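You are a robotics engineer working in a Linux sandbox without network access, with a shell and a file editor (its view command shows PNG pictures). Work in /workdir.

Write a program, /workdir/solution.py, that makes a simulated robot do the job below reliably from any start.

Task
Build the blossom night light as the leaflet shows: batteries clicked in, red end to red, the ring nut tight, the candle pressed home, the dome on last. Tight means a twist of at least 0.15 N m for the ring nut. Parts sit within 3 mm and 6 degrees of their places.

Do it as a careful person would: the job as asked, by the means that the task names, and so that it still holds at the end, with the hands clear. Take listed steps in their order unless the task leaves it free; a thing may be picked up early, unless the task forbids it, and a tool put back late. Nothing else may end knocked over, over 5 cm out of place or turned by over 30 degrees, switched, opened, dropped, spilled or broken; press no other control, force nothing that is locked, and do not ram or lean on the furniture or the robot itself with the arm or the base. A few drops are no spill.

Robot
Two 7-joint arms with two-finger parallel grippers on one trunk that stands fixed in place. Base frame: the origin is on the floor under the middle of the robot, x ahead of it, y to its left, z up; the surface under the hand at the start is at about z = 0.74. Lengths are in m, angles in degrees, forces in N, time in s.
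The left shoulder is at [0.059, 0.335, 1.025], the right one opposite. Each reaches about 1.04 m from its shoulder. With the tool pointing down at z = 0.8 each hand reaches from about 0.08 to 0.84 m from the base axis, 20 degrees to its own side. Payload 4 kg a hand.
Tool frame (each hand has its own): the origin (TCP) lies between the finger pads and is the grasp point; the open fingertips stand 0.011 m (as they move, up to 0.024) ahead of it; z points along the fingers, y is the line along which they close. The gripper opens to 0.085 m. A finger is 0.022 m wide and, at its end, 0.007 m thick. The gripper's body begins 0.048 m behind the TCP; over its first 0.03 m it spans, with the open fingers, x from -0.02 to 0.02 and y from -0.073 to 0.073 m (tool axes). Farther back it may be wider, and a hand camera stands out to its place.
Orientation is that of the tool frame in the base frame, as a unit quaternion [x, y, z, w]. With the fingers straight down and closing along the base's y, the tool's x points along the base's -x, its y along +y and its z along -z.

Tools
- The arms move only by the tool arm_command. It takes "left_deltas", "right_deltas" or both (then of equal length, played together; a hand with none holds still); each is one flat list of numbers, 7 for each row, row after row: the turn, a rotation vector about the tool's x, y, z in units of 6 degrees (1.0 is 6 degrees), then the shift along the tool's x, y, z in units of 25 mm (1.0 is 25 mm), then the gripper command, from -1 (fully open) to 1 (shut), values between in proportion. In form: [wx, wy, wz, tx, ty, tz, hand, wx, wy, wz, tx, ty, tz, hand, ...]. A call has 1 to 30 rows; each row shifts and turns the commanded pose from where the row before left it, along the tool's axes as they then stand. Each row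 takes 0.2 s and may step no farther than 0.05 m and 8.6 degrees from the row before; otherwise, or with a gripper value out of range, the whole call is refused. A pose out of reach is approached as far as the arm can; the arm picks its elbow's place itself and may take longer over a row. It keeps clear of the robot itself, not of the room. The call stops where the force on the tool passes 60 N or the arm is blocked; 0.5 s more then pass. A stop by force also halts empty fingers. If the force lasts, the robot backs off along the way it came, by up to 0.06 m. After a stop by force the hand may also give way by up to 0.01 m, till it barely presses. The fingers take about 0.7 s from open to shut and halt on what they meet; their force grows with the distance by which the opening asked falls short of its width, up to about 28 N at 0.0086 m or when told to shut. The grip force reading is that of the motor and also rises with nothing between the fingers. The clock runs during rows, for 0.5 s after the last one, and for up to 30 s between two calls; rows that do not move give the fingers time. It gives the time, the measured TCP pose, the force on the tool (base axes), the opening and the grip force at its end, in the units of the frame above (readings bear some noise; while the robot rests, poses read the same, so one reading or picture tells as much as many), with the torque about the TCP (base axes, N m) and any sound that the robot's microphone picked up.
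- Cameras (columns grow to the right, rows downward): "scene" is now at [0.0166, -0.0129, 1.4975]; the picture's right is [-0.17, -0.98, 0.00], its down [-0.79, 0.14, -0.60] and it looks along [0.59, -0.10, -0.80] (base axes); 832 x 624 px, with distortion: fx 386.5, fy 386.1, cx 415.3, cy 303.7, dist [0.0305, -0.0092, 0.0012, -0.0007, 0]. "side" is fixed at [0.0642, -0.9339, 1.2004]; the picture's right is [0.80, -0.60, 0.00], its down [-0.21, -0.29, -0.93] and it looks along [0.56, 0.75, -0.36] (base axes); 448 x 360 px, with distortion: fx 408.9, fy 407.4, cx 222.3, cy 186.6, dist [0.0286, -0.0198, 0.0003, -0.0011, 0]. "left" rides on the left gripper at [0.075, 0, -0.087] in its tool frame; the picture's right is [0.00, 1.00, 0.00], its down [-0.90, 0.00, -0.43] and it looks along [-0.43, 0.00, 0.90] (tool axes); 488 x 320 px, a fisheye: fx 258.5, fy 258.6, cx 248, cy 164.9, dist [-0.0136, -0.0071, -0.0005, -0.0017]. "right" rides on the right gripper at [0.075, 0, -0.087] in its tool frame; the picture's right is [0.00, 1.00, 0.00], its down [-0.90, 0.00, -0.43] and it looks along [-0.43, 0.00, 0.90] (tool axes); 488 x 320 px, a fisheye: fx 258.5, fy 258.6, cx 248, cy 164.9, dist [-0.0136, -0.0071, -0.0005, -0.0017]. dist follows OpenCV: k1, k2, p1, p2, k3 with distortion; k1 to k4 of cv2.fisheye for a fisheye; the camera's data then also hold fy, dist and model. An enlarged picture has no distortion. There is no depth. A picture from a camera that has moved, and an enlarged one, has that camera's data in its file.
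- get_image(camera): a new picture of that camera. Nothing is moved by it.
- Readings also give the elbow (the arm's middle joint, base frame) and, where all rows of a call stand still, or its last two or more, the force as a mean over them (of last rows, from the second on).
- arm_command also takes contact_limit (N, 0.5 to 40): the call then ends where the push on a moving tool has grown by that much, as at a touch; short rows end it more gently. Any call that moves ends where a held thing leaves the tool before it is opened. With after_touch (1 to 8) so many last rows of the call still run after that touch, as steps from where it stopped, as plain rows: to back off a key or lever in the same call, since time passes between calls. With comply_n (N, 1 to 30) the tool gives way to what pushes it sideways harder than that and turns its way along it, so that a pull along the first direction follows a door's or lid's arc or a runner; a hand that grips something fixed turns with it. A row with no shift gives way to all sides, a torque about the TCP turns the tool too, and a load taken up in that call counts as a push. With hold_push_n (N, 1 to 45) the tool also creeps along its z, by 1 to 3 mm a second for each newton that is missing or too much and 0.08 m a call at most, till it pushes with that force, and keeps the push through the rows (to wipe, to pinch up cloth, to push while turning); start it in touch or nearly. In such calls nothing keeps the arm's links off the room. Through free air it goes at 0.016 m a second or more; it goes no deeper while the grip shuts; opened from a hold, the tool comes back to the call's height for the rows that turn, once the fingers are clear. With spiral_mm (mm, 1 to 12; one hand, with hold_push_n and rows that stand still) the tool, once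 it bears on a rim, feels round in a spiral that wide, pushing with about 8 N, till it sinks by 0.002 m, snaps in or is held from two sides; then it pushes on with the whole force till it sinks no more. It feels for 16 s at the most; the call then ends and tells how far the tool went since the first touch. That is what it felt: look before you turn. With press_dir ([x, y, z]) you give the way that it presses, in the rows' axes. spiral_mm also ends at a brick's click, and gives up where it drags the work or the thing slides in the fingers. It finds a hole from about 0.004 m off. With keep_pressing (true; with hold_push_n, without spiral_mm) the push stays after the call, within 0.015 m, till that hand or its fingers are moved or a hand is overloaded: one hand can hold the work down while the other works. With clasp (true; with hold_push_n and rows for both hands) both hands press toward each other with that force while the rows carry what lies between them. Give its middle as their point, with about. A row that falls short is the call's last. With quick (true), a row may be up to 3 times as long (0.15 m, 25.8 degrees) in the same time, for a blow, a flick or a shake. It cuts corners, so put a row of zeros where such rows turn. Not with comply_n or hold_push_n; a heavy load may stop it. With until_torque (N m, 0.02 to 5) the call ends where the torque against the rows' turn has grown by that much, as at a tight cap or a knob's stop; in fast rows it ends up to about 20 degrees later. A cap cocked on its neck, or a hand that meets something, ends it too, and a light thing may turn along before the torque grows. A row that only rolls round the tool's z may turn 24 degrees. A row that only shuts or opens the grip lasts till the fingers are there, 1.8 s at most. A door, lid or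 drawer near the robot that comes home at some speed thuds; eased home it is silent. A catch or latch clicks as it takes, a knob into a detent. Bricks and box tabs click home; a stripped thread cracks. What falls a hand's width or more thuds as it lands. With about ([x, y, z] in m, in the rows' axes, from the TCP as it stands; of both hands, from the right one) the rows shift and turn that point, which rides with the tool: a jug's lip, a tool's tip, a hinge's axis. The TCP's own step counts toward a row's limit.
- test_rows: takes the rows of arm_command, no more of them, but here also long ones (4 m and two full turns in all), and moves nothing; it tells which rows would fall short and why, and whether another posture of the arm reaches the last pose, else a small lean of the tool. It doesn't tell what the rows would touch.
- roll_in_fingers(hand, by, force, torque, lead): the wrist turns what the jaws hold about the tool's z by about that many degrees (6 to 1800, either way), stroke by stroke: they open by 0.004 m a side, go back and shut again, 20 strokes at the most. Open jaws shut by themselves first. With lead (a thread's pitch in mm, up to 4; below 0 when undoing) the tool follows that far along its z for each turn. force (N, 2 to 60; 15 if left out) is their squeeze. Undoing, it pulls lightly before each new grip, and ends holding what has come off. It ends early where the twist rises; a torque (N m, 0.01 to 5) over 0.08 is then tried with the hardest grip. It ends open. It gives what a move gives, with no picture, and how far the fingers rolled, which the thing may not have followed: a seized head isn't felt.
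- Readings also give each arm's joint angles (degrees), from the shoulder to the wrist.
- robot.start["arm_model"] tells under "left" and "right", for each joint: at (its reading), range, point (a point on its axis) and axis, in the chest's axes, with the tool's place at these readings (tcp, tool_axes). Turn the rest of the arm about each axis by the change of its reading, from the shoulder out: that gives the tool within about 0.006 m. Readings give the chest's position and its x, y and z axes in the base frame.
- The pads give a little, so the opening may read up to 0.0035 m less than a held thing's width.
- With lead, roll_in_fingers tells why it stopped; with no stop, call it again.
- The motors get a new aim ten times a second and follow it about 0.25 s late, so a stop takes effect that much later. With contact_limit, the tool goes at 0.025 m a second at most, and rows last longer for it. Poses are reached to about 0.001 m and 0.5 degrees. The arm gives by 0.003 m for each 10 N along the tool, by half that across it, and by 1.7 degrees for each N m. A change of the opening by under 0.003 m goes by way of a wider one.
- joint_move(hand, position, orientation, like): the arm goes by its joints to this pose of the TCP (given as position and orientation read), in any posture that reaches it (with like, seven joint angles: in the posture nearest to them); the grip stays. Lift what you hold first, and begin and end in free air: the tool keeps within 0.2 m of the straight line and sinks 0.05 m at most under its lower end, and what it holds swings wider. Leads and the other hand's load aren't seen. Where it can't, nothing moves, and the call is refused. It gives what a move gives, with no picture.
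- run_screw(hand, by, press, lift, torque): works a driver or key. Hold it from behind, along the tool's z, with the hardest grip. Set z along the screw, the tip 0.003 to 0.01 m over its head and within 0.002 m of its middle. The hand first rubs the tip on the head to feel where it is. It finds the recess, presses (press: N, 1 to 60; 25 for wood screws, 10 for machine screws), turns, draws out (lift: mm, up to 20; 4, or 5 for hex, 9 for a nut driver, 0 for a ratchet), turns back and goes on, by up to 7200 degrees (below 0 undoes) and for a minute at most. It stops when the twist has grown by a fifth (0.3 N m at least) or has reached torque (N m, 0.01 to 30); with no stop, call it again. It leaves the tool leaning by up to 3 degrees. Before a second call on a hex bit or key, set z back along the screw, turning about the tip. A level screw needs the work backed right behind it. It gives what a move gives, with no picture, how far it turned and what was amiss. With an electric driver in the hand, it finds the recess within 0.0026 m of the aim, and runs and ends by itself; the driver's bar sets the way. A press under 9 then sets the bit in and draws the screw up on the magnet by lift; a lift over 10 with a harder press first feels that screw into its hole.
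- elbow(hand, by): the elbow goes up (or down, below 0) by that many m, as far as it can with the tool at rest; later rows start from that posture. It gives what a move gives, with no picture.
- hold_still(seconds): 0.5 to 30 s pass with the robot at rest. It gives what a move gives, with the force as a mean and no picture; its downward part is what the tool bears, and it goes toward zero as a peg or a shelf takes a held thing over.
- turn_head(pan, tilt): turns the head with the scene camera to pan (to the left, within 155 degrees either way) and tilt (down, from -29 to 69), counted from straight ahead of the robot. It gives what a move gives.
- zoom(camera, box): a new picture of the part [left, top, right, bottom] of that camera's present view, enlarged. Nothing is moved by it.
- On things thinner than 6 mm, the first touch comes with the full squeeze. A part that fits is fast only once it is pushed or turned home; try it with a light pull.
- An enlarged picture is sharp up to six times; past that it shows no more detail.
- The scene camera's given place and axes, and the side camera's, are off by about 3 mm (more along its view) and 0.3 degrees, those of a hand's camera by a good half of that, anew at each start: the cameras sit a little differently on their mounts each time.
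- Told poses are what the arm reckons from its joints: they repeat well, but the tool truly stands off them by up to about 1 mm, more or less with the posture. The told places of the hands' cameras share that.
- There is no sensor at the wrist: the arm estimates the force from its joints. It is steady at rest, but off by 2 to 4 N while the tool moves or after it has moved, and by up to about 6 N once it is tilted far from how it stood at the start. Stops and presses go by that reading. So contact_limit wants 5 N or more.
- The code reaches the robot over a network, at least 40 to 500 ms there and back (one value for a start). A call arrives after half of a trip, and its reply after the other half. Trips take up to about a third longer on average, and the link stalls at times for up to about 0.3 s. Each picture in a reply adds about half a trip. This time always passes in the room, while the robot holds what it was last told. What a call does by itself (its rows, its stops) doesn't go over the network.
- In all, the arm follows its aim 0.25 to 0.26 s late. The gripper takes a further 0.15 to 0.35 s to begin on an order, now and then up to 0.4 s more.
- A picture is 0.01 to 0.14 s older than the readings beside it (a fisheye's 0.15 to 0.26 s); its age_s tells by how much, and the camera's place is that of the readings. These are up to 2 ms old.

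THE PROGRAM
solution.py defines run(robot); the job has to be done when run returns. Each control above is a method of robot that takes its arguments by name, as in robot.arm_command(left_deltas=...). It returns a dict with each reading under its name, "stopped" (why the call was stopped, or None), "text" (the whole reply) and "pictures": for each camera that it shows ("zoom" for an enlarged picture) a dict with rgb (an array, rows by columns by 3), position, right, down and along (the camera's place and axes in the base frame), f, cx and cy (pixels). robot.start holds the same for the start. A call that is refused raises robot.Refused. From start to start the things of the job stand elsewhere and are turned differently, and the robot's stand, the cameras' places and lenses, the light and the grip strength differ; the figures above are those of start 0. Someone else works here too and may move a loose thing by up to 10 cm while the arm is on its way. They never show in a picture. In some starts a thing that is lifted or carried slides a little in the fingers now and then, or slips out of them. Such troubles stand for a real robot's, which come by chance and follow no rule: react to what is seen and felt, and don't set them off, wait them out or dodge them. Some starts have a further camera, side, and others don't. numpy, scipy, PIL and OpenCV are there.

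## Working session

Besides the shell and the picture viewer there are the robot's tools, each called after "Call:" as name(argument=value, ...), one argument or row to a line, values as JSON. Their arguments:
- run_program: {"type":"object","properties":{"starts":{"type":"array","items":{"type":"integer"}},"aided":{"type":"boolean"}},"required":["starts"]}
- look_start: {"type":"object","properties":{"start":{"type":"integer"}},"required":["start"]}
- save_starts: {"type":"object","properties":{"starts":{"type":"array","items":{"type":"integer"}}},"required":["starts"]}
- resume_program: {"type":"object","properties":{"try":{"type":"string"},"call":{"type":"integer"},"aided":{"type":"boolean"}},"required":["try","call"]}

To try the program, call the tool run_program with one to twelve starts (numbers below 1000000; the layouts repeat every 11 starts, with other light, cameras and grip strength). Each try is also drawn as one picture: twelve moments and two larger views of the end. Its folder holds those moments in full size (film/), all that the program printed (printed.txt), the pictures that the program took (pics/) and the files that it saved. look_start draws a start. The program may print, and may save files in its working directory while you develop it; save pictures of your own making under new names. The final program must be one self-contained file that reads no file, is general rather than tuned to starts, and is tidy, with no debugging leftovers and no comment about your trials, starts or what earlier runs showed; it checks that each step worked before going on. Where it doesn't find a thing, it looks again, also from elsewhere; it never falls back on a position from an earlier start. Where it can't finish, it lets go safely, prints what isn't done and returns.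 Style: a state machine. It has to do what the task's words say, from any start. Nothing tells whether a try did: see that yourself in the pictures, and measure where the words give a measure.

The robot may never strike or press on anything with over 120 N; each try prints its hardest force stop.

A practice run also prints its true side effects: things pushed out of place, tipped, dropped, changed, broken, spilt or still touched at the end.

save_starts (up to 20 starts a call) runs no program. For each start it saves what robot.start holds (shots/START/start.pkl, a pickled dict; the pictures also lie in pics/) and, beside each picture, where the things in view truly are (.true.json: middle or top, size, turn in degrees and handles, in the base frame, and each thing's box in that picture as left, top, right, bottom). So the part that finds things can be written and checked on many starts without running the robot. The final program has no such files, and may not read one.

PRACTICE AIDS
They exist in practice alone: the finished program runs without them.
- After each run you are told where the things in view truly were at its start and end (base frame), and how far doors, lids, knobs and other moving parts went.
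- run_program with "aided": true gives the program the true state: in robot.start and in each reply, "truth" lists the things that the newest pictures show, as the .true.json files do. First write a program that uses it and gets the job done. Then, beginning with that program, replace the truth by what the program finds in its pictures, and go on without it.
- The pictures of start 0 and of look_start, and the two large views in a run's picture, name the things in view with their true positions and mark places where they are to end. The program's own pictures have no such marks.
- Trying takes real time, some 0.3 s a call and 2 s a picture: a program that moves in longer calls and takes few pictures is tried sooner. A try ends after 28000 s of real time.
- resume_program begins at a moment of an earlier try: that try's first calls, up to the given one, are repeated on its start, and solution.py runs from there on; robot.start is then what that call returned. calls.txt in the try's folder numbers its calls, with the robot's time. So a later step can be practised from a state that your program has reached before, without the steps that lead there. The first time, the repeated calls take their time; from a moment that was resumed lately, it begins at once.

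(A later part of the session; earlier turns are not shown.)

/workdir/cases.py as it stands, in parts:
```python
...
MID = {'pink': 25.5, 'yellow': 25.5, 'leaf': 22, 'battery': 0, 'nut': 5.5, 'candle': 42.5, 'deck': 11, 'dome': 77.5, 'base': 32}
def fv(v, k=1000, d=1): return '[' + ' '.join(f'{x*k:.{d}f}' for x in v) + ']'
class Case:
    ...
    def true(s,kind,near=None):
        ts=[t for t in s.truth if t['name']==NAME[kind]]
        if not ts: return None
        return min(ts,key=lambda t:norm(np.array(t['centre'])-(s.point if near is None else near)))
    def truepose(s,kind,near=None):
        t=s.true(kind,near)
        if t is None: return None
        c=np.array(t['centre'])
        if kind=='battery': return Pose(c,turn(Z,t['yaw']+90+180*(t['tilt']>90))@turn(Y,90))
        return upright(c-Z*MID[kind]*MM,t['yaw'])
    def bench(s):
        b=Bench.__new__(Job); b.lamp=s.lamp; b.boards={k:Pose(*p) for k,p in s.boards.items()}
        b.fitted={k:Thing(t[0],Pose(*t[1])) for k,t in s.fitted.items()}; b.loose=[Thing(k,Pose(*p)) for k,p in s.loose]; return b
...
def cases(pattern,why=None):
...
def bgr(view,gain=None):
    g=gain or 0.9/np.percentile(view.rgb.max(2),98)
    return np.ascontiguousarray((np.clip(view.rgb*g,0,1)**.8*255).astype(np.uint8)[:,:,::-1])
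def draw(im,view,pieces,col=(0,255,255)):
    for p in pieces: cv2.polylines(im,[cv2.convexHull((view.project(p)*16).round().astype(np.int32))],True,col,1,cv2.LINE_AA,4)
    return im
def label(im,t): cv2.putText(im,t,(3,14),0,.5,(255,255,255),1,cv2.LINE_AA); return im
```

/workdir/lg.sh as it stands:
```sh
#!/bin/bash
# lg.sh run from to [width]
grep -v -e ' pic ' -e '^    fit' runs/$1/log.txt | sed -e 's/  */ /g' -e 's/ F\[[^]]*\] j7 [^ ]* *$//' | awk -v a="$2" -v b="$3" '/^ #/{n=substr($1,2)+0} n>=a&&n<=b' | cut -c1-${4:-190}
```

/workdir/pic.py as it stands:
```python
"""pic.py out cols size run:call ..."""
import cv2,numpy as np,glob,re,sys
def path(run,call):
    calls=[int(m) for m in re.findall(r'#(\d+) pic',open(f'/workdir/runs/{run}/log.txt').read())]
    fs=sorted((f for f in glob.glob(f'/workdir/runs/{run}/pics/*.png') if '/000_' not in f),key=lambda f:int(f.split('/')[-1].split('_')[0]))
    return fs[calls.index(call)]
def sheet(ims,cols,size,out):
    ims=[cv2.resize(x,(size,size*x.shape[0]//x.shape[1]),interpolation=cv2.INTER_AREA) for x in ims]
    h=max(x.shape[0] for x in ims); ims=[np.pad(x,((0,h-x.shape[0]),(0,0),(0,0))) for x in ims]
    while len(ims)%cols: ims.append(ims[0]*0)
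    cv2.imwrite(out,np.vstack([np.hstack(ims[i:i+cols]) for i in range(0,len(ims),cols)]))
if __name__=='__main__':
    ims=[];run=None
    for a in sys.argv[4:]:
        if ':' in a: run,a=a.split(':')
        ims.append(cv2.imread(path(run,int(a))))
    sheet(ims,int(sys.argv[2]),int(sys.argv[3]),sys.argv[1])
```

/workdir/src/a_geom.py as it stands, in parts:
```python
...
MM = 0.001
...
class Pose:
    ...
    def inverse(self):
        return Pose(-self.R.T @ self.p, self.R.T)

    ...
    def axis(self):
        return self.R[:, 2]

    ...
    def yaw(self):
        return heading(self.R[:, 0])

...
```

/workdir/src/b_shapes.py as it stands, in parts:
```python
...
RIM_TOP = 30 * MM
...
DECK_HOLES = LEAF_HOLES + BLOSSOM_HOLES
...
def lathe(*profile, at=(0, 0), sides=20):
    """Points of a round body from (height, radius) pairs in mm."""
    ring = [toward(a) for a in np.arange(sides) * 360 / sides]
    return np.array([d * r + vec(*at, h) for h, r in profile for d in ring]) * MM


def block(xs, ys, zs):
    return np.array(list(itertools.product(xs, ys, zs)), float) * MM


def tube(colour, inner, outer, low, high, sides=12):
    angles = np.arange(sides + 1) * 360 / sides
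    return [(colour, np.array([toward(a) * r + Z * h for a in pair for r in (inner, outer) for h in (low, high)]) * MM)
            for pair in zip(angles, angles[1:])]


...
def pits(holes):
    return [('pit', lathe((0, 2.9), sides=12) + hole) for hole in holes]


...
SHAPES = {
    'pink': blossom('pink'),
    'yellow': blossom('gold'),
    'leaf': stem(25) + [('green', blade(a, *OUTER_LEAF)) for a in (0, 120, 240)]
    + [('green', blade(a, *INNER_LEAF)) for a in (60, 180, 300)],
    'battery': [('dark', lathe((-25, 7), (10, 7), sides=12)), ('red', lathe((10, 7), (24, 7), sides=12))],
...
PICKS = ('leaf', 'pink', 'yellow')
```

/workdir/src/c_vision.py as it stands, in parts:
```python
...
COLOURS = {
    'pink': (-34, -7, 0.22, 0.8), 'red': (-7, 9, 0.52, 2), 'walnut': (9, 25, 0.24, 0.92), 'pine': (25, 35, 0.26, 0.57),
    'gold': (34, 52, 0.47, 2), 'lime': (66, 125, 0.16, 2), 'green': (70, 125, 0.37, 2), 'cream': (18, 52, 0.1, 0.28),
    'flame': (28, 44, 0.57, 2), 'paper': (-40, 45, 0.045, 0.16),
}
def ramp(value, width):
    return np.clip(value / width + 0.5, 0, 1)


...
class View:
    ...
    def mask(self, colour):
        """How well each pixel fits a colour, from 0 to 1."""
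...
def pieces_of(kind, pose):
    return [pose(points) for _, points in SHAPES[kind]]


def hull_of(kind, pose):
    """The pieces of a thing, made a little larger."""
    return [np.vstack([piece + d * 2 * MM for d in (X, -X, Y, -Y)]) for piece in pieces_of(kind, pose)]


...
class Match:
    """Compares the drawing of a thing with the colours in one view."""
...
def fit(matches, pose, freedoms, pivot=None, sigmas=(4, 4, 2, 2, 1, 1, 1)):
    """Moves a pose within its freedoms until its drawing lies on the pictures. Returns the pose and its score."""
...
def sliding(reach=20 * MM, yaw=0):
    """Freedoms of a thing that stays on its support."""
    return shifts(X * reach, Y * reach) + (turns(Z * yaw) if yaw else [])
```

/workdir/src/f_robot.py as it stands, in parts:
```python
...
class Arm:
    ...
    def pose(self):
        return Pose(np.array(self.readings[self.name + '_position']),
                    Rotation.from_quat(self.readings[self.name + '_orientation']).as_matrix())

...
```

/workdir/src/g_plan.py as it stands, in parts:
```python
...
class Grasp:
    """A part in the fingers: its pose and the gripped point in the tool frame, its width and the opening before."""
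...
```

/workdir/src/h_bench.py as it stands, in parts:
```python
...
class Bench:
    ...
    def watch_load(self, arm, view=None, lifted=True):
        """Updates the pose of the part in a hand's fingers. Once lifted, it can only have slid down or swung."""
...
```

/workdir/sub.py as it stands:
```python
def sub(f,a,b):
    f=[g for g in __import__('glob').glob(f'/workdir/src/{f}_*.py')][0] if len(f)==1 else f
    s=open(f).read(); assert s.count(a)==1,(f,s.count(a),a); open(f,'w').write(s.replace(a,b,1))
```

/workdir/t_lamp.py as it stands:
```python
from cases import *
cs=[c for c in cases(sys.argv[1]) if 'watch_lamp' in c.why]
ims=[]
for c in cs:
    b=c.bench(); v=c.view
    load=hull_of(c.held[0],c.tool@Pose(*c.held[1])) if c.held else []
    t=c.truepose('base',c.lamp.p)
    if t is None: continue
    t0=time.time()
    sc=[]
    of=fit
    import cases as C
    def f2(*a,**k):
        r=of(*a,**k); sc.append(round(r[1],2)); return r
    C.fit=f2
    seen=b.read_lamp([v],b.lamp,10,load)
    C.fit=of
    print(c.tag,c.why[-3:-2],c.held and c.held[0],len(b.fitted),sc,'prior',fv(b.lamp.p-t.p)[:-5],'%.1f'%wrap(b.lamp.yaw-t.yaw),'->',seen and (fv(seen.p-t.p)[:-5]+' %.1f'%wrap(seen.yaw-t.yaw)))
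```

```bash
cd /workdir && cat > t_show.py <<'EOF'
from cases import *
"""t_show.py out cols size run:call ... : draws true base + held part"""
ims=[];run=None;allc={}
for a in sys.argv[4:]:
    if ':' in a: run,a=a.split(':')
    if run not in allc: allc[run]={c.call:c for c in cases(run)}
    c=allc[run][int(a)]; v=c.view; im=bgr(v)
    if os.environ.get('D'):
        b=c.bench()
        draw(im,v,v.hidden,(255,0,0))
        if 'deck' in b.fitted: draw(im,v,pieces_of('deck marks',b.lamp+Z*RIM_TOP))
        else: draw(im,v,pieces_of('base',b.lamp)+pieces_of('rim',b.lamp))
    ims.append(label(im,c.tag))
sheet(ims,int(sys.argv[2]),int(sys.argv[3]),sys.argv[1])
EOF
python3 t_show.py v/a.png 4 400 015_start3:44 62 90 015_start1:81 015_start3:268 320 015_start8:266 286
```

```text
(no output)
```

View /workdir/v/a.png

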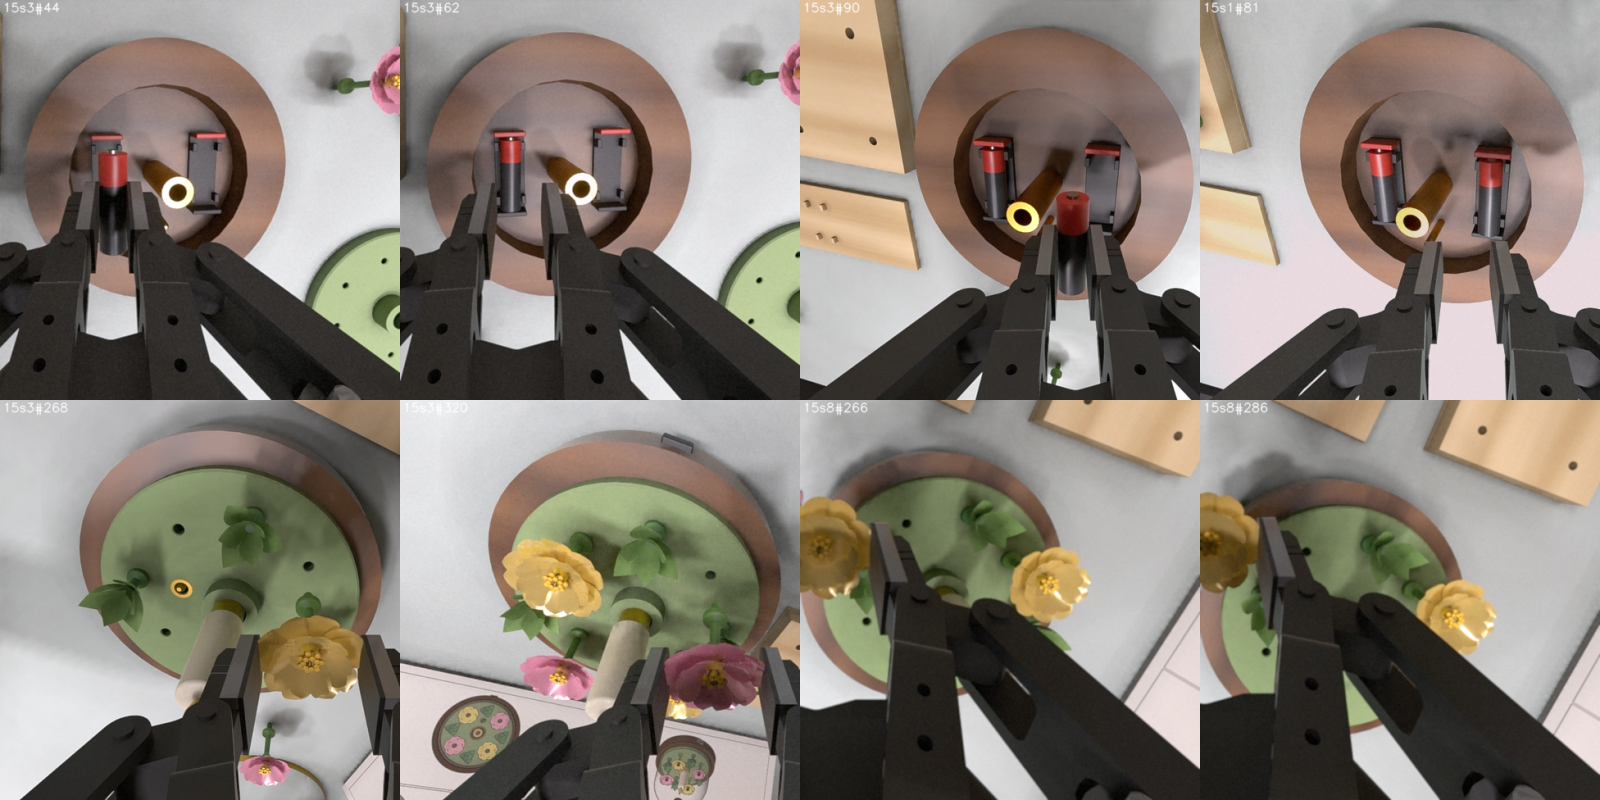

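```bash
cd /workdir && ./lg.sh 015_start1 56 81 230 | grep -v '^survey\|^ [a-z]' ; echo; ./lg.sh 015_start6 56 84 230| grep -v '^survey\|^ [a-z]'; grep -h -A3 'cont14' runs/01[45]*/log.txt | grep cont14 | sed -e 's/  */ /g' | cut -c1-170; tail -30 runs/015_start3/printed.txt | cut -c1-400
```

```text
 #57 108s r5 [378.8 283.7 812.0] f86 l0 op13.9
 #58 112s r18 [582.2 -85.3 842.5] f2 l12 op13.9
 #59 113s r1 [583.6 -82.6 841.0] f3 l12 op13.9
lamp 0s base [580.1 -42.7 772.0] y-88.1 t0.0 h0 ERR [-1.9 1.3 0.0] true y-89 t0 | 
load True battery [583.1 -78.0 822.3] y78.4 t87.0 h2 ERR [0.1 0.0 2.3] true y-87 t12 in [-0.1 -0.7 19.3] [57.2 -0.4] TRUEin [-0.2 -0.2 21.5]
 #61 114s r3 [582.3 -83.6 796.2] f2 l13 op13.9
 #62 116s r7 [583.7 -84.5 783.3] f2 l13 op13.9 F[2 -3 0] j7 -33/-25 cont14 stopped in row 7 (right hand): the force on the tool changed by as much as was asked; the commanded pose now lies on the row's line, as far along as the to
 #63 118s r5 [582.6 -83.4 823.1] f2 l12 op13.9
 #64 119s r3 [583.6 -83.7 840.2] f2 l13 op13.9
!!! Hitch('the lamp is not where it was')
=== recover at 119s call 65
 #66 121s r5 [582.0 -83.1 899.7] f3 l13 op13.9
 #67 128s r26 [270.3 -598.9 1050.1] f-40 l0 op13.9
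=== fit_battery at 128s call 73
 #74 141s r27 [601.6 -121.1 841.2] f5 l12 op13.9
 #75 142s r1 [598.3 -118.0 839.0] f5 l12 op13.9
lamp 0s base [593.6 -77.3 772.0] y-84.6 t0.0 h0 ERR [-2.4 0.7 0.0] true y-86 t0 | 
load True battery [596.6 -113.5 820.1] y93.2 t89.6 h5 ERR [-0.4 0.5 1.1] true y-85 t12 in [-0.2 -0.7 19.4] [57.2 -0.4] TRUEin [0.3 0.1 20.4]
 #77 143s r3 [599.4 -117.7 795.5] f6 l13 op13.9
 #78 145s r6 [599.5 -118.7 782.0] f6 l13 op13.9 F[1 -0 -1] j7 -25/-18 cont14 heard: snap
 #79 147s r1 [598.7 -117.2 783.4] f6 l13 op20.9
 #80 149s r6 [599.0 -117.6 852.6] f6 l13 op20.9
lamp 0s base [591.8 -76.8 772.0] y-85.9 t0.0 h0 ERR [-3.2 1.2 0.0] true y-86 t0 | 
=== fit_battery at 149s call 81
=== fit_deck at 149s call 81
plan deck [469 -293 740] t0 right c0.5 w32 take f30 l0 -> lamp f141 l0 0s

 #56 107s l1 [584.1 329.9 767.7] f13 l0 op14.1
load True battery [584.2 331.0 747.0] y-2.8 t90.2 h-166 ERR [0.2 3.0 0.0] true y103 t0 in [0.3 -1.1 20.7] [-57.3 0.4] TRUEin [-0.6 1.8 20.7]
 #58 109s l5 [584.7 329.8 812.3] f13 l0 op14.1
 #59 114s l24 [617.8 -53.4 842.1] f179 l12 op14.1
lamp 0s base [613.8 -94.5 772.0] y-94.3 t0.0 h0 ERR [-3.2 1.5 0.0] true y-91 t0 | 
load True battery [617.5 -58.4 821.4] y-89.0 t89.7 h-1 ERR [-0.5 0.6 -1.6] true y-91 t12 in [0.2 -0.5 21.3] [-57.3 0.4] TRUEin [-0.3 -1.4 19.9]
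 #61 116s l3 [617.9 -53.9 797.8] f175 l12 op14.1
 #62 118s l7 [616.6 -54.2 783.2] f176 l12 op14.1 F[-2 1 0] j7 139/148 cont14 stopped in row 7 (left hand): the force on the tool changed by as much as was asked; the commanded pose now lies on the row's line, as far along as the t
 #63 120s l5 [617.3 -54.0 825.5] f175 l12 op14.1
 #64 121s l3 [617.4 -54.0 839.4] f175 l12 op14.1
!!! Hitch('the lamp is not where it was')
=== recover at 121s call 65
 #66 123s l5 [617.0 -53.6 899.9] f175 l12 op14.1
 #67 130s l30 [305.7 542.4 1051.8] f23 l1 op14.1
 #68 132s l2 [275.0 600.3 1052.5] f40 l0 op14.1
 #69 133s l1 [270.1 600.1 1050.6] f40 l0 op14.1
=== fit_battery at 133s call 75
 #76 146s l30 [620.1 -38.9 932.2] f177 l12 op14.1
 #77 147s l4 [620.0 -38.7 840.1] f177 l12 op14.1
 #78 148s l1 [617.8 -41.9 840.7] f177 l12 op14.1
lamp 0s base [616.1 -83.5 772.0] y-94.7 t0.0 h0 ERR [-0.9 0.5 0.0] true y-91 t0 | 
load True battery [617.5 -46.7 821.2] y-92.5 t89.9 h-3 ERR [-1.5 0.3 -0.8] true y-93 t12 in [-0.0 -0.7 20.1] [-57.3 0.4] TRUEin [-1.6 -1.1 19.3]
 #80 150s l3 [619.8 -42.6 797.3] f175 l12 op14.1
 #81 152s l7 [619.1 -42.7 782.4] f175 l12 op14.1 F[-1 -0 -1] j7 138/150 cont14 stopped in row 7 (left hand): the force on the tool changed by as much as was asked; the commanded pose now lies on the row's line, as far along as the
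 #82 153s l5 [620.0 -43.0 825.8] f175 l12 op14.1
 #83 154s l3 [618.8 -42.5 838.6] f175 l12 op14.1
!!! Hitch('the lamp is not where it was')
=== recover at 154s call 84
 #43 81s l6 [581.3 -3.3 781.4] f2 l12 op13.9 F[-6 2 12] j7 -5/-36 cont14 heard: snap
 #62 116s r7 [583.7 -84.5 783.3] f2 l13 op13.9 F[2 -3 0] j7 -33/-25 cont14 stopped in row 7 (right hand): the force on the tool changed by as much as was asked; the comma
 #78 145s r6 [599.5 -118.7 782.0] f6 l13 op13.9 F[1 -0 -1] j7 -25/-18 cont14 heard: snap
 #59 108s l7 [636.8 -162.9 782.8] f4 l17 op13.9 F[-3 -1 8] j7 -55/-61 cont14 heard: snap
 #92 169s r6 [646.7 -238.7 780.6] f5 l12 op13.9 F[-0 2 1] j7 6/-6 cont14 heard: snap
 #44 83s r6 [616.7 -136.1 781.8] f0 l12 op14.1 F[-1 -2 -1] j7 12/-21 cont14 heard: snap
 #62 118s l7 [616.6 -54.2 783.2] f176 l12 op14.1 F[-2 1 0] j7 139/148 cont14 stopped in row 7 (left hand): the force on the tool changed by as much as was asked; the comm
 #81 152s l7 [619.1 -42.7 782.4] f175 l12 op14.1 F[-1 -0 -1] j7 138/150 cont14 stopped in row 7 (left hand): the force on the tool changed by as much as was asked; the co
 #45 83s r7 [625.7 -139.4 781.1] f1 l12 op14.1 F[0 -1 1] j7 5/-20 cont14 heard: snap
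 #62 113s l6 [625.8 -59.7 781.6] f-1 l12 op14.1 F[-5 3 9] j7 -18/-34 cont14 heard: snap
While clicking in the batteries: the lamp is not where it was
While planting the blossoms: the lamp is not where it was
While planting the blossoms: the base is not to be seen
Traceback (most recent call last):
  File "solution.py", line 1915, in run
    j.run()
    ~~~~~^^
  File "solution.py", line 1440, in run
    self.recover()
    ~~~~~~~~~~~~^^
  File "solution.py", line 1904, in g
    try: return f(self)
                ~^^^^^^
  File "solution.py", line 1460, in recover
    self.survey()
    ~~~~~~~~~~~^^
  File "solution.py", line 1854, in g
    t0 = _time.process_time(); r = f(self, *a, **k)
                                   ~^^^^^^^^^^^^^^^
  File "solution.py", line 1238, in survey
    self.lamp = self.spot_lamp(overhead, area)
                ~~~~~~~~~~~~~~^^^^^^^^^^^^^^^^
  File "solution.py", line 1267, in spot_lamp
    return deck and self.read_lamp([overhead], upright(level(deck.p, TABLE), self.lamp.yaw), 180)
                                                                             ^^^^^^^^^^^^^
AttributeError: 'NoneType' object has no attribute 'yaw'
```

```bash
cd /workdir && cat > t_rim.py <<'EOF'
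from cases import *
cs=[c for c in cases('015*') if 'watch_lamp' in c.why and ('deck' not in c.fitted or c.call%3==0)]
SHAPES['rim']=[('wood',lathe((0,90),(30,90),sides=48))]
SHAPES['lamp']=[('wood',lathe((0,90),(30,90),sides=48)),('lime',lathe((30,75),(40,75),sides=48))]
SHAPES['plates']=SHAPES['base'][:2]
ims=[]
for lo,hi,pale in ((-15,26,0.11),):
  COLOURS['wood']=(lo,hi,pale,0.92)
  E=[]
  for c in cs:
    b=c.bench(); v=c.view
    load=hull_of(c.held[0],c.tool@Pose(*c.held[1])) if c.held else []
    t=c.truepose('base',c.lamp.p)
    if t is None: continue
    hid=load+[p for s,th in b.fitted.items() if s!='deck' and th.kind!='battery' for p in hull_of(th.kind,b.lamp@th.pose)]
    kind='lamp' if 'deck' in b.fitted else 'rim'
    m=Match(kind,v,b.lamp,20*MM,160,hid)
    p,s=fit([m],b.lamp,sliding(),sigmas=(8,5,3,2,1,1))
    print(c.tag,kind,'%.2f'%s,fv((p.p-t.p)[:2]))
    if len(ims)<16 and c.call%2==0 or 'deck' not in b.fitted:
        o=m.observed; d=m.draw(p); im=np.dstack([o[...,0],d[...,-1],o[...,-1]])*m.seen+ (1-m.seen)*.3
        ims.append(label(cv2.resize((im*255).astype(np.uint8),(240,240)),c.tag))
sheet(ims[:30],6,240,'v/a.png')
EOF
OMP_NUM_THREADS=1 python3 t_rim.py
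```

```text
15s1#41 rim 0.99 [1.0 0.3]
15s1#46 rim 0.99 [0.5 1.5]
15s1#60 rim 0.99 [-0.8 1.4]
15s1#65 rim 0.87 [3.0 2.0]
15s1#76 rim 0.99 [-1.5 0.9]
15s1#81 rim 0.99 [-1.9 0.8]
15s1#99 lamp 0.97 [-0.3 0.4]
15s1#129 lamp 0.94 [-0.9 -0.1]
15s1#135 lamp 0.94 [-0.7 -0.9]
15s1#147 lamp 0.93 [1.1 1.8]
15s1#174 lamp 0.96 [-0.3 0.6]
15s1#180 lamp 0.96 [0.5 1.0]
15s1#186 lamp 0.96 [0.6 2.0]
15s3#44 rim 0.99 [0.0 0.4]
15s3#57 rim 0.98 [0.8 0.6]
15s3#62 rim 0.99 [-0.8 0.7]
15s3#90 rim 0.99 [1.1 0.7]
15s3#95 rim 0.99 [0.1 0.5]
15s3#123 lamp 0.95 [-0.7 0.7]
15s3#156 lamp 0.91 [0.3 -0.6]
15s3#246 lamp 0.96 [1.2 -0.2]
15s3#285 lamp 0.94 [2.1 1.2]
15s3#291 lamp 0.94 [1.8 1.5]
15s6#42 rim 0.99 [0.9 1.1]
15s6#47 rim 0.99 [-0.8 1.1]
15s6#60 rim 0.98 [-1.6 2.7]
15s6#65 rim 0.99 [-0.2 1.5]
15s6#79 rim 0.99 [-0.3 2.1]
15s6#84 rim 0.99 [-0.6 2.3]
15s8#43 rim 0.98 [1.6 1.1]
15s8#48 rim 0.99 [0.3 0.8]
15s8#60 rim 0.99 [1.1 -0.0]
15s8#65 rim 0.99 [-0.4 1.3]
15s8#120 lamp 0.93 [-0.1 1.5]
15s8#126 lamp 0.93 [0.3 0.5]
15s8#162 lamp 0.97 [0.4 1.3]
15s8#168 lamp 0.94 [-0.5 0.9]
15s8#180 lamp 0.94 [1.0 1.0]
15s8#186 lamp 0.95 [-0.4 0.5]
15s8#279 lamp 0.92 [0.8 2.3]
```

View /workdir/v/a.png

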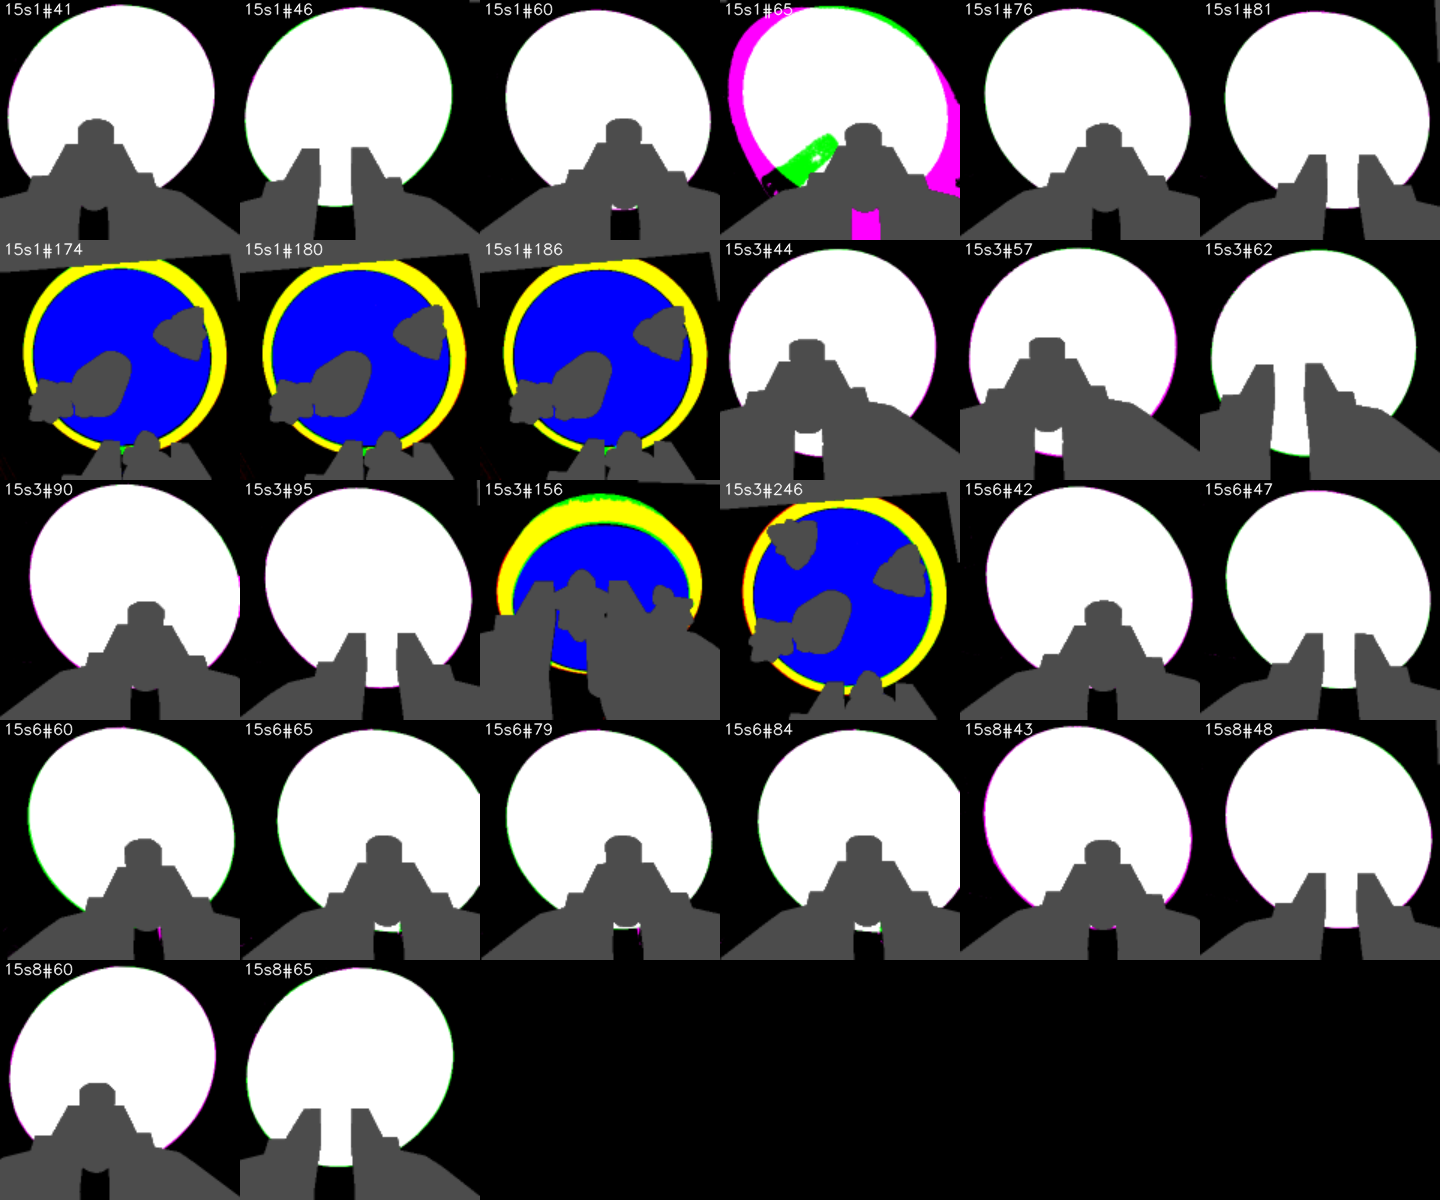

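```bash
cd /workdir
cat > e_edit1.py <<'EOF'
from sub import sub
sub('b',"""    'rim': [('walnut', lathe((28, 90), (30, 90), sides=48))],
    'base': [('red', block((x - 10, x + 10), (27, 29.5), (14, 29))) for x in (-36, 36)]
    + tube('gold', 5, 9, 63.5, 64) + [('gold', lathe((41, 2.5), (42, 2.5), at=(0, -30), sides=8))],
""","""    'base': [('wood', lathe((0, 90), (30, 90), sides=48))],
    'base marks': [('red', block((x - 10, x + 10), (27, 29.5), (14, 29))) for x in (-36, 36)],
    'lamp': [('wood', lathe((0, 90), (30, 90), sides=48)), ('lime', lathe((30, 75), (40, 75), sides=48))],
    'lamp marks': [(colour, points + Z * RIM_TOP) for colour, points in DECK_MARKS],
""")
sub('b',"""    'deck marks': pits(DECK_HOLES) + [('gold', lathe((10, 5.5), at=(0, -30), sides=12))],
""","""    'deck marks': DECK_MARKS,
""")
sub('b',"""KNOB = [""","""DECK_MARKS = pits(DECK_HOLES) + [('gold', lathe((10, 5.5), at=(0, -30), sides=12))]
KNOB = [""")
sub('c',"""'gold': (34, 52, 0.47, 2), 'lime': (66, 125, 0.16, 2), 'green': (70, 125, 0.37, 2), 'cream': (18, 52, 0.1, 0.28),
    'flame': (28, 44, 0.57, 2), 'paper': (-40, 45, 0.045, 0.16),""","""'gold': (34, 52, 0.47, 2), 'lime': (66, 125, 0.16, 2), 'green': (70, 125, 0.37, 2), 'cream': (18, 52, 0.1, 0.34),
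    'flame': (28, 44, 0.57, 2), 'paper': (-40, 45, 0.045, 0.16), 'wood': (-15, 26, 0.11, 0.92),""")
sub('c',"""        return ramp(np.minimum(hue - low, high - hue), 3) * ramp(np.minimum(saturation - pale, vivid - saturation),
                                                                  min(0.07, pale))
""","""        softness = min(0.07, pale)
        if colour == 'green':
            # A pick's green is deeper than the deck's, and that of its stem is bluer.
            deck = (self.mask('lime') > 0.5) & (saturation < 0.42)
            pale = np.median(saturation[deck]) + 0.11 if deck.mean() > 0.12 else pale
            pale = pale - 0.12 * ramp(hue - 95, 8)
        return ramp(np.minimum(hue - low, high - hue), 3) * ramp(np.minimum(saturation - pale, vivid - saturation), softness)
""")
sub('c',"if kind not in ('nut', 'dome', 'base'):","if kind not in ('nut', 'dome'):")
EOF
python3 e_edit1.py
cat > t_load.py <<'EOF'
from cases import *
import cases as C
cs=[c for c in cases(sys.argv[1]) if c.held and c.held[0] in PICKS and ('watch_lamp' in c.why or 'watch_load' in c.why or 'watch_rack' in c.why)]
ims=[]
class A: pass
for c in cs:
    b=c.bench(); a=A(); a.pose=c.tool; kind=c.held[0]
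    if 'grip' in c.why: ref=None
    a.held=Grasp(kind,Pose(*c.held[1]) if ref is None else ref,c.held[2],c.held[3],0)
    sc=[]; of=C.fit
    def f2(*x,**k):
        r=of(*x,**k); sc.append((round(r[1],2),x[0][0],r[0])); return r
    C.fit=f2
    b.watch_load(a,c.view,'grip' not in c.why); C.fit=of
    if 'grip' in c.why: ref=a.held.pose
    p=c.tool@a.held.pose; t=c.true(kind,p(Z*.025))
    print(c.tag,c.why[-3][:5],kind,sc[-1][0],'tip in',fv(a.held.pose.p),fv(a.held.pose.axis[:2],57.3),'mid',fv(a.held.pose(Z*MID[kind]*MM)),'TRUE',t and fv(c.tool.inverse()(t['centre'])),'tilt %.0f'%p.tilt,t and t['tilt'])
    m=sc[-1][1]; o=m.observed; d=m.draw(sc[-1][2]); im=np.dstack([o.max(2),d.max(2),o.max(2)])*m.seen+ (1-m.seen)*.3
    ims.append(label(cv2.resize((im*255).astype(np.uint8),(160,160)),c.tag))
sheet(ims[:60],10,160,'v/a.png')
EOF
python3 - <<'EOF'
from sub import sub
sub('h',"""        matches = [Match(kind, view, pose, pixels=200 if grasp.kind in ('deck', 'dome') else 128) for kind in kinds]
""","""        pixels = 200 if grasp.kind in ('deck', 'dome') else 128
        others = [piece for other in self.loose + self.built if other.kind in PICKS and grasp.kind in PICKS
                  for piece in hull_of(other.kind, other.pose)]
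        matches = [Match(kind, view, pose, pixels=pixels, hidden=others) for kind in kinds]
""")
EOF
OMP_NUM_THREADS=1 python3 t_load.py '015_start[38]'
```

```text
15s3#136 grip leaf 0.95 tip in [2.7 0.1 53.4] [-0.0 -0.1] mid [2.7 0.1 31.4] TRUE [2.0 -0.7 31.4] tilt 0 0
15s3#139 appro leaf 0.89 tip in [2.1 0.0 52.4] [0.7 -0.1] mid [2.4 -0.0 30.4] TRUE [1.7 -0.5 31.5] tilt 1 0
15s3#142 plant leaf 0.82 tip in [5.7 0.0 52.1] [-4.1 0.0] mid [4.1 0.0 30.1] TRUE [2.1 -0.1 31.8] tilt 3 1
15s3#153 grip leaf 0.94 tip in [1.2 0.4 53.5] [0.0 -0.2] mid [1.2 0.4 31.5] TRUE [1.3 0.6 31.5] tilt 0 3
15s3#156 appro leaf 0.93 tip in [0.9 0.7 53.3] [0.5 -0.5] mid [1.1 0.5 31.3] TRUE [0.8 0.1 32.0] tilt 0 2
15s3#161 appro leaf 0.93 tip in [0.7 1.0 54.0] [0.8 -0.7] mid [1.0 0.7 32.0] TRUE [1.3 1.0 31.7] tilt 1 2
15s3#164 plant leaf 0.88 tip in [3.5 0.8 53.4] [-2.8 -0.5] mid [2.4 0.6 31.4] TRUE [1.3 0.4 31.5] tilt 2 2
15s3#178 grip leaf 0.94 tip in [-16.0 -0.9 50.2] [23.3 0.0] mid [-7.1 -0.9 30.1] TRUE [-6.5 -1.2 30.3] tilt 1 3
15s3#181 appro leaf 0.94 tip in [-16.1 -0.6 50.0] [23.5 -0.0] mid [-7.1 -0.6 30.0] TRUE [-6.0 -0.4 30.8] tilt 0 3
15s3#184 plant leaf 0.94 tip in [-15.9 -0.8 49.2] [23.7 0.1] mid [-6.8 -0.8 29.2] TRUE [-6.0 -0.8 30.2] tilt 1 2
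15s3#197 grip leaf 0.95 tip in [1.2 0.4 54.3] [0.0 -0.1] mid [1.2 0.4 32.3] TRUE [1.2 0.4 32.3] tilt 0 2
15s3#200 appro leaf 0.9 tip in [1.7 0.3 54.1] [-0.9 -0.0] mid [1.4 0.3 32.1] TRUE [1.7 -0.3 31.9] tilt 1 2
15s3#205 appro leaf 0.92 tip in [1.3 0.6 54.0] [-0.4 -0.3] mid [1.2 0.5 32.0] TRUE [1.2 0.7 31.7] tilt 1 2
15s3#209 plant leaf 0.84 tip in [3.2 0.3 51.6] [-2.9 -0.2] mid [2.1 0.2 29.6] TRUE [-0.1 0.5 30.2] tilt 1 6
15s3#221 grip leaf 0.93 tip in [8.6 -0.4 52.8] [-7.9 0.1] mid [5.6 -0.3 31.0] TRUE [5.3 -0.9 31.1] tilt 0 1
15s3#224 appro leaf 0.93 tip in [8.8 -0.6 54.1] [-7.9 0.2] mid [5.7 -0.5 32.3] TRUE [5.7 -0.6 30.6] tilt 0 1
15s3#229 appro leaf 0.92 tip in [8.8 -0.7 53.5] [-8.1 0.2] mid [5.7 -0.6 31.7] TRUE [4.6 -0.4 31.1] tilt 1 2
15s3#232 plant leaf 0.93 tip in [8.3 -0.4 53.8] [-7.2 0.1] mid [5.5 -0.3 32.0] TRUE [5.2 0.1 30.7] tilt 3 3
15s3#243 grip leaf 0.94 tip in [2.3 0.2 52.5] [-0.0 -0.0] mid [2.3 0.2 30.5] TRUE [2.9 -0.3 30.5] tilt 0 1
15s3#246 appro leaf 0.9 tip in [2.6 0.1 53.3] [-0.5 -0.1] mid [2.4 0.1 31.3] TRUE [2.5 -0.4 30.5] tilt 0 1
15s3#251 appro leaf 0.93 tip in [2.6 0.2 53.0] [-0.5 -0.1] mid [2.5 0.2 31.0] TRUE [3.3 -0.0 30.6] tilt 1 1
15s3#254 plant leaf 0.87 tip in [4.6 0.1 52.4] [-3.2 -0.1] mid [3.3 0.0 30.4] TRUE [2.8 0.1 29.7] tilt 1 2
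15s3#265 grip yellow 0.94 tip in [6.9 -0.1 65.4] [-8.0 0.0] mid [3.4 -0.1 40.1] TRUE [3.0 -0.1 39.7] tilt 0 0
15s3#268 appro yellow 0.89 tip in [6.7 -0.1 65.6] [-7.7 0.1] mid [3.3 -0.0 40.4] TRUE [3.3 -0.5 40.0] tilt 0 1
15s3#271 plant yellow 0.92 tip in [5.9 0.1 66.0] [-6.7 0.0] mid [2.9 0.1 40.7] TRUE [3.5 -0.3 40.2] tilt 1 2
15s3#282 grip yellow 0.93 tip in [14.3 1.0 63.3] [-15.8 -0.0] mid [7.3 1.0 38.8] TRUE [7.3 0.2 38.3] tilt 0 0
15s3#285 appro yellow 0.93 tip in [14.2 1.2 63.3] [-15.6 -0.1] mid [7.2 1.2 38.7] TRUE [7.4 0.8 38.1] tilt 0 0
15s3#288 plant yellow 0.91 tip in [13.8 0.8 63.8] [-15.1 0.1] mid [7.1 0.9 39.2] TRUE [7.8 0.3 38.9] tilt 1 2
15s3#299 grip pink 0.92 tip in [5.7 0.5 65.9] [-7.8 -0.0] mid [2.2 0.5 40.6] TRUE [1.9 -0.4 40.1] tilt 0 0
15s3#302 appro pink 0.91 tip in [5.7 0.3 64.8] [-8.0 0.1] mid [2.1 0.3 39.6] TRUE [2.1 0.2 40.4] tilt 0 0
15s3#305 plant pink 0.94 tip in [5.4 0.3 64.8] [-7.7 0.1] mid [2.0 0.4 39.6] TRUE [2.2 -0.5 40.3] tilt 1 1
15s3#317 grip pink 0.67 tip in [13.9 -0.5 56.9] [-15.7 -0.1] mid [7.0 -0.5 32.3] TRUE [6.6 -0.5 31.9] tilt 0 0
15s3#320 appro pink 0.33 tip in [13.9 -0.5 56.9] [-15.7 -0.1] mid [7.0 -0.5 32.3] TRUE [5.7 -0.2 30.9] tilt 0 0
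15s3#325 appro pink 0.93 tip in [14.8 -0.5 56.9] [-16.5 -0.2] mid [7.4 -0.5 32.5] TRUE [6.3 0.1 32.7] tilt 7 8
15s3#328 plant pink 0.58 tip in [13.5 -0.4 57.3] [-15.1 -0.2] mid [6.8 -0.5 32.7] TRUE [6.7 0.6 32.1] tilt 2 1
15s8#112 grip leaf 0.96 tip in [0.4 0.8 54.1] [-0.0 0.1] mid [0.4 0.8 32.1] TRUE [-0.0 -0.1 32.1] tilt 0 1
15s8#115 appro leaf 0.91 tip in [0.4 0.9 54.2] [0.0 0.1] mid [0.4 1.0 32.2] TRUE [0.5 -0.2 32.6] tilt 0 1
15s8#120 appro leaf 0.94 tip in [0.0 0.5 54.2] [0.5 0.2] mid [0.2 0.6 32.2] TRUE [0.6 -1.0 32.0] tilt 1 2
15s8#123 plant leaf 0.87 tip in [2.2 0.7 53.6] [-2.4 0.2] mid [1.3 0.8 31.7] TRUE [-0.2 -0.2 32.6] tilt 1 2
15s8#134 grip leaf 0.93 tip in [1.0 0.9 54.6] [-0.0 -0.1] mid [1.0 0.9 32.6] TRUE [0.7 0.6 32.6] tilt 0 1
15s8#137 appro leaf 0.9 tip in [1.4 1.1 54.9] [-0.7 -0.3] mid [1.2 1.0 32.9] TRUE [1.4 0.7 32.0] tilt 1 2
15s8#142 appro leaf 0.9 tip in [1.2 0.7 54.8] [-0.4 -0.1] mid [1.0 0.6 32.8] TRUE [1.2 -0.1 32.2] tilt 1 2
15s8#146 plant leaf 0.86 tip in [2.4 1.2 52.9] [-2.1 -0.2] mid [1.6 1.1 30.9] TRUE [-1.2 0.8 30.8] tilt 0 7
15s8#159 grip leaf 0.96 tip in [2.1 0.1 53.8] [-0.0 -0.0] mid [2.1 0.1 31.8] TRUE [1.7 -0.1 31.8] tilt 0 0
15s8#162 appro leaf 0.88 tip in [1.8 -0.1 53.9] [0.1 0.1] mid [1.8 -0.1 31.9] TRUE [2.1 0.0 31.3] tilt 0 0
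15s8#165 plant leaf 0.91 tip in [2.5 0.3 53.6] [-0.6 0.0] mid [2.2 0.3 31.6] TRUE [1.9 0.4 31.7] tilt 1 2
15s8#177 grip leaf 0.95 tip in [-3.8 0.4 53.1] [7.9 -0.1] mid [-0.8 0.4 31.3] TRUE [-0.4 0.4 31.4] tilt 0 2
15s8#180 appro leaf 0.93 tip in [-3.4 0.4 52.2] [7.5 -0.1] mid [-0.5 0.3 30.3] TRUE [-1.3 0.9 31.1] tilt 1 2
15s8#183 plant leaf 0.92 tip in [-2.2 0.5 52.3] [5.9 -0.3] mid [0.1 0.3 30.4] TRUE [-1.6 0.5 31.5] tilt 1 2
15s8#197 grip yellow 0.94 tip in [7.1 0.6 65.0] [-8.0 0.0] mid [3.6 0.6 39.8] TRUE [3.3 -0.6 39.3] tilt 0 0
15s8#200 appro yellow 0.92 tip in [7.1 0.4 65.2] [-7.9 0.1] mid [3.6 0.4 40.0] TRUE [3.8 0.3 39.8] tilt 0 1
15s8#203 plant yellow 0.92 tip in [7.3 0.3 64.9] [-8.2 0.2] mid [3.7 0.4 39.7] TRUE [2.9 0.3 39.2] tilt 1 1
15s8#215 grip pink 0.69 tip in [6.3 -0.1 63.4] [-7.9 0.0] mid [2.8 -0.1 38.2] TRUE [3.0 -0.5 37.6] tilt 0 0
15s8#218 appro pink 0.52 tip in [10.3 -0.4 65.4] [-12.4 0.3] mid [4.8 -0.3 40.5] TRUE [2.3 -0.2 37.6] tilt 5 0
15s8#223 appro pink 0.39 tip in [6.3 -0.1 63.4] [-7.9 0.0] mid [2.8 -0.1 38.2] TRUE [2.0 -0.5 37.5] tilt 5 5
15s8#226 plant pink 0.73 tip in [6.9 -0.0 63.0] [-8.7 -0.1] mid [3.0 -0.1 37.8] TRUE [2.8 0.5 37.9] tilt 11 12
15s8#229 appro pink 0.44 tip in [10.8 -0.5 65.1] [-13.0 0.3] mid [5.0 -0.4 40.3] TRUE [2.4 -0.1 37.9] tilt 3 2
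15s8#232 plant pink 0.68 tip in [6.1 0.1 62.7] [-8.0 -0.1] mid [2.6 0.0 37.5] TRUE [2.1 -0.4 37.2] tilt 7 7
15s8#252 grip yellow 0.94 tip in [-12.8 -0.2 62.9] [15.8 0.0] mid [-5.8 -0.2 38.4] TRUE [-5.5 0.8 37.9] tilt 0 3
15s8#266 appro yellow 0.92 tip in [-12.5 0.1 63.7] [15.3 0.0] mid [-5.7 0.2 39.1] TRUE [-5.7 1.6 38.7] tilt 1 4
15s8#272 appro yellow 0.94 tip in [-13.2 0.2 63.2] [16.4 0.0] mid [-5.9 0.2 38.7] TRUE [-5.5 1.8 38.4] tilt 2 4
15s8#276 plant yellow 0.94 tip in [-12.5 0.3 62.7] [15.5 -0.1] mid [-5.6 0.3 38.2] TRUE [-5.9 1.8 37.1] tilt 2 5
15s8#279 appro yellow 0.95 tip in [-13.5 0.2 61.5] [17.1 -0.0] mid [-5.8 0.2 37.2] TRUE [-5.3 1.6 37.4] tilt 2 6
15s8#283 plant yellow 0.91 tip in [-12.3 0.6 63.5] [15.1 -0.1] mid [-5.5 0.5 38.9] TRUE [-4.4 2.1 37.7] tilt 4 7
15s8#286 appro yellow 0.94 tip in [-13.0 0.1 62.4] [16.2 -0.0] mid [-5.7 0.1 38.0] TRUE [-4.2 1.1 38.0] tilt 3 8
15s8#290 plant yellow 0.92 tip in [-12.9 0.3 62.7] [16.1 0.0] mid [-5.7 0.3 38.3] TRUE [-4.2 2.1 37.8] tilt 3 8
```

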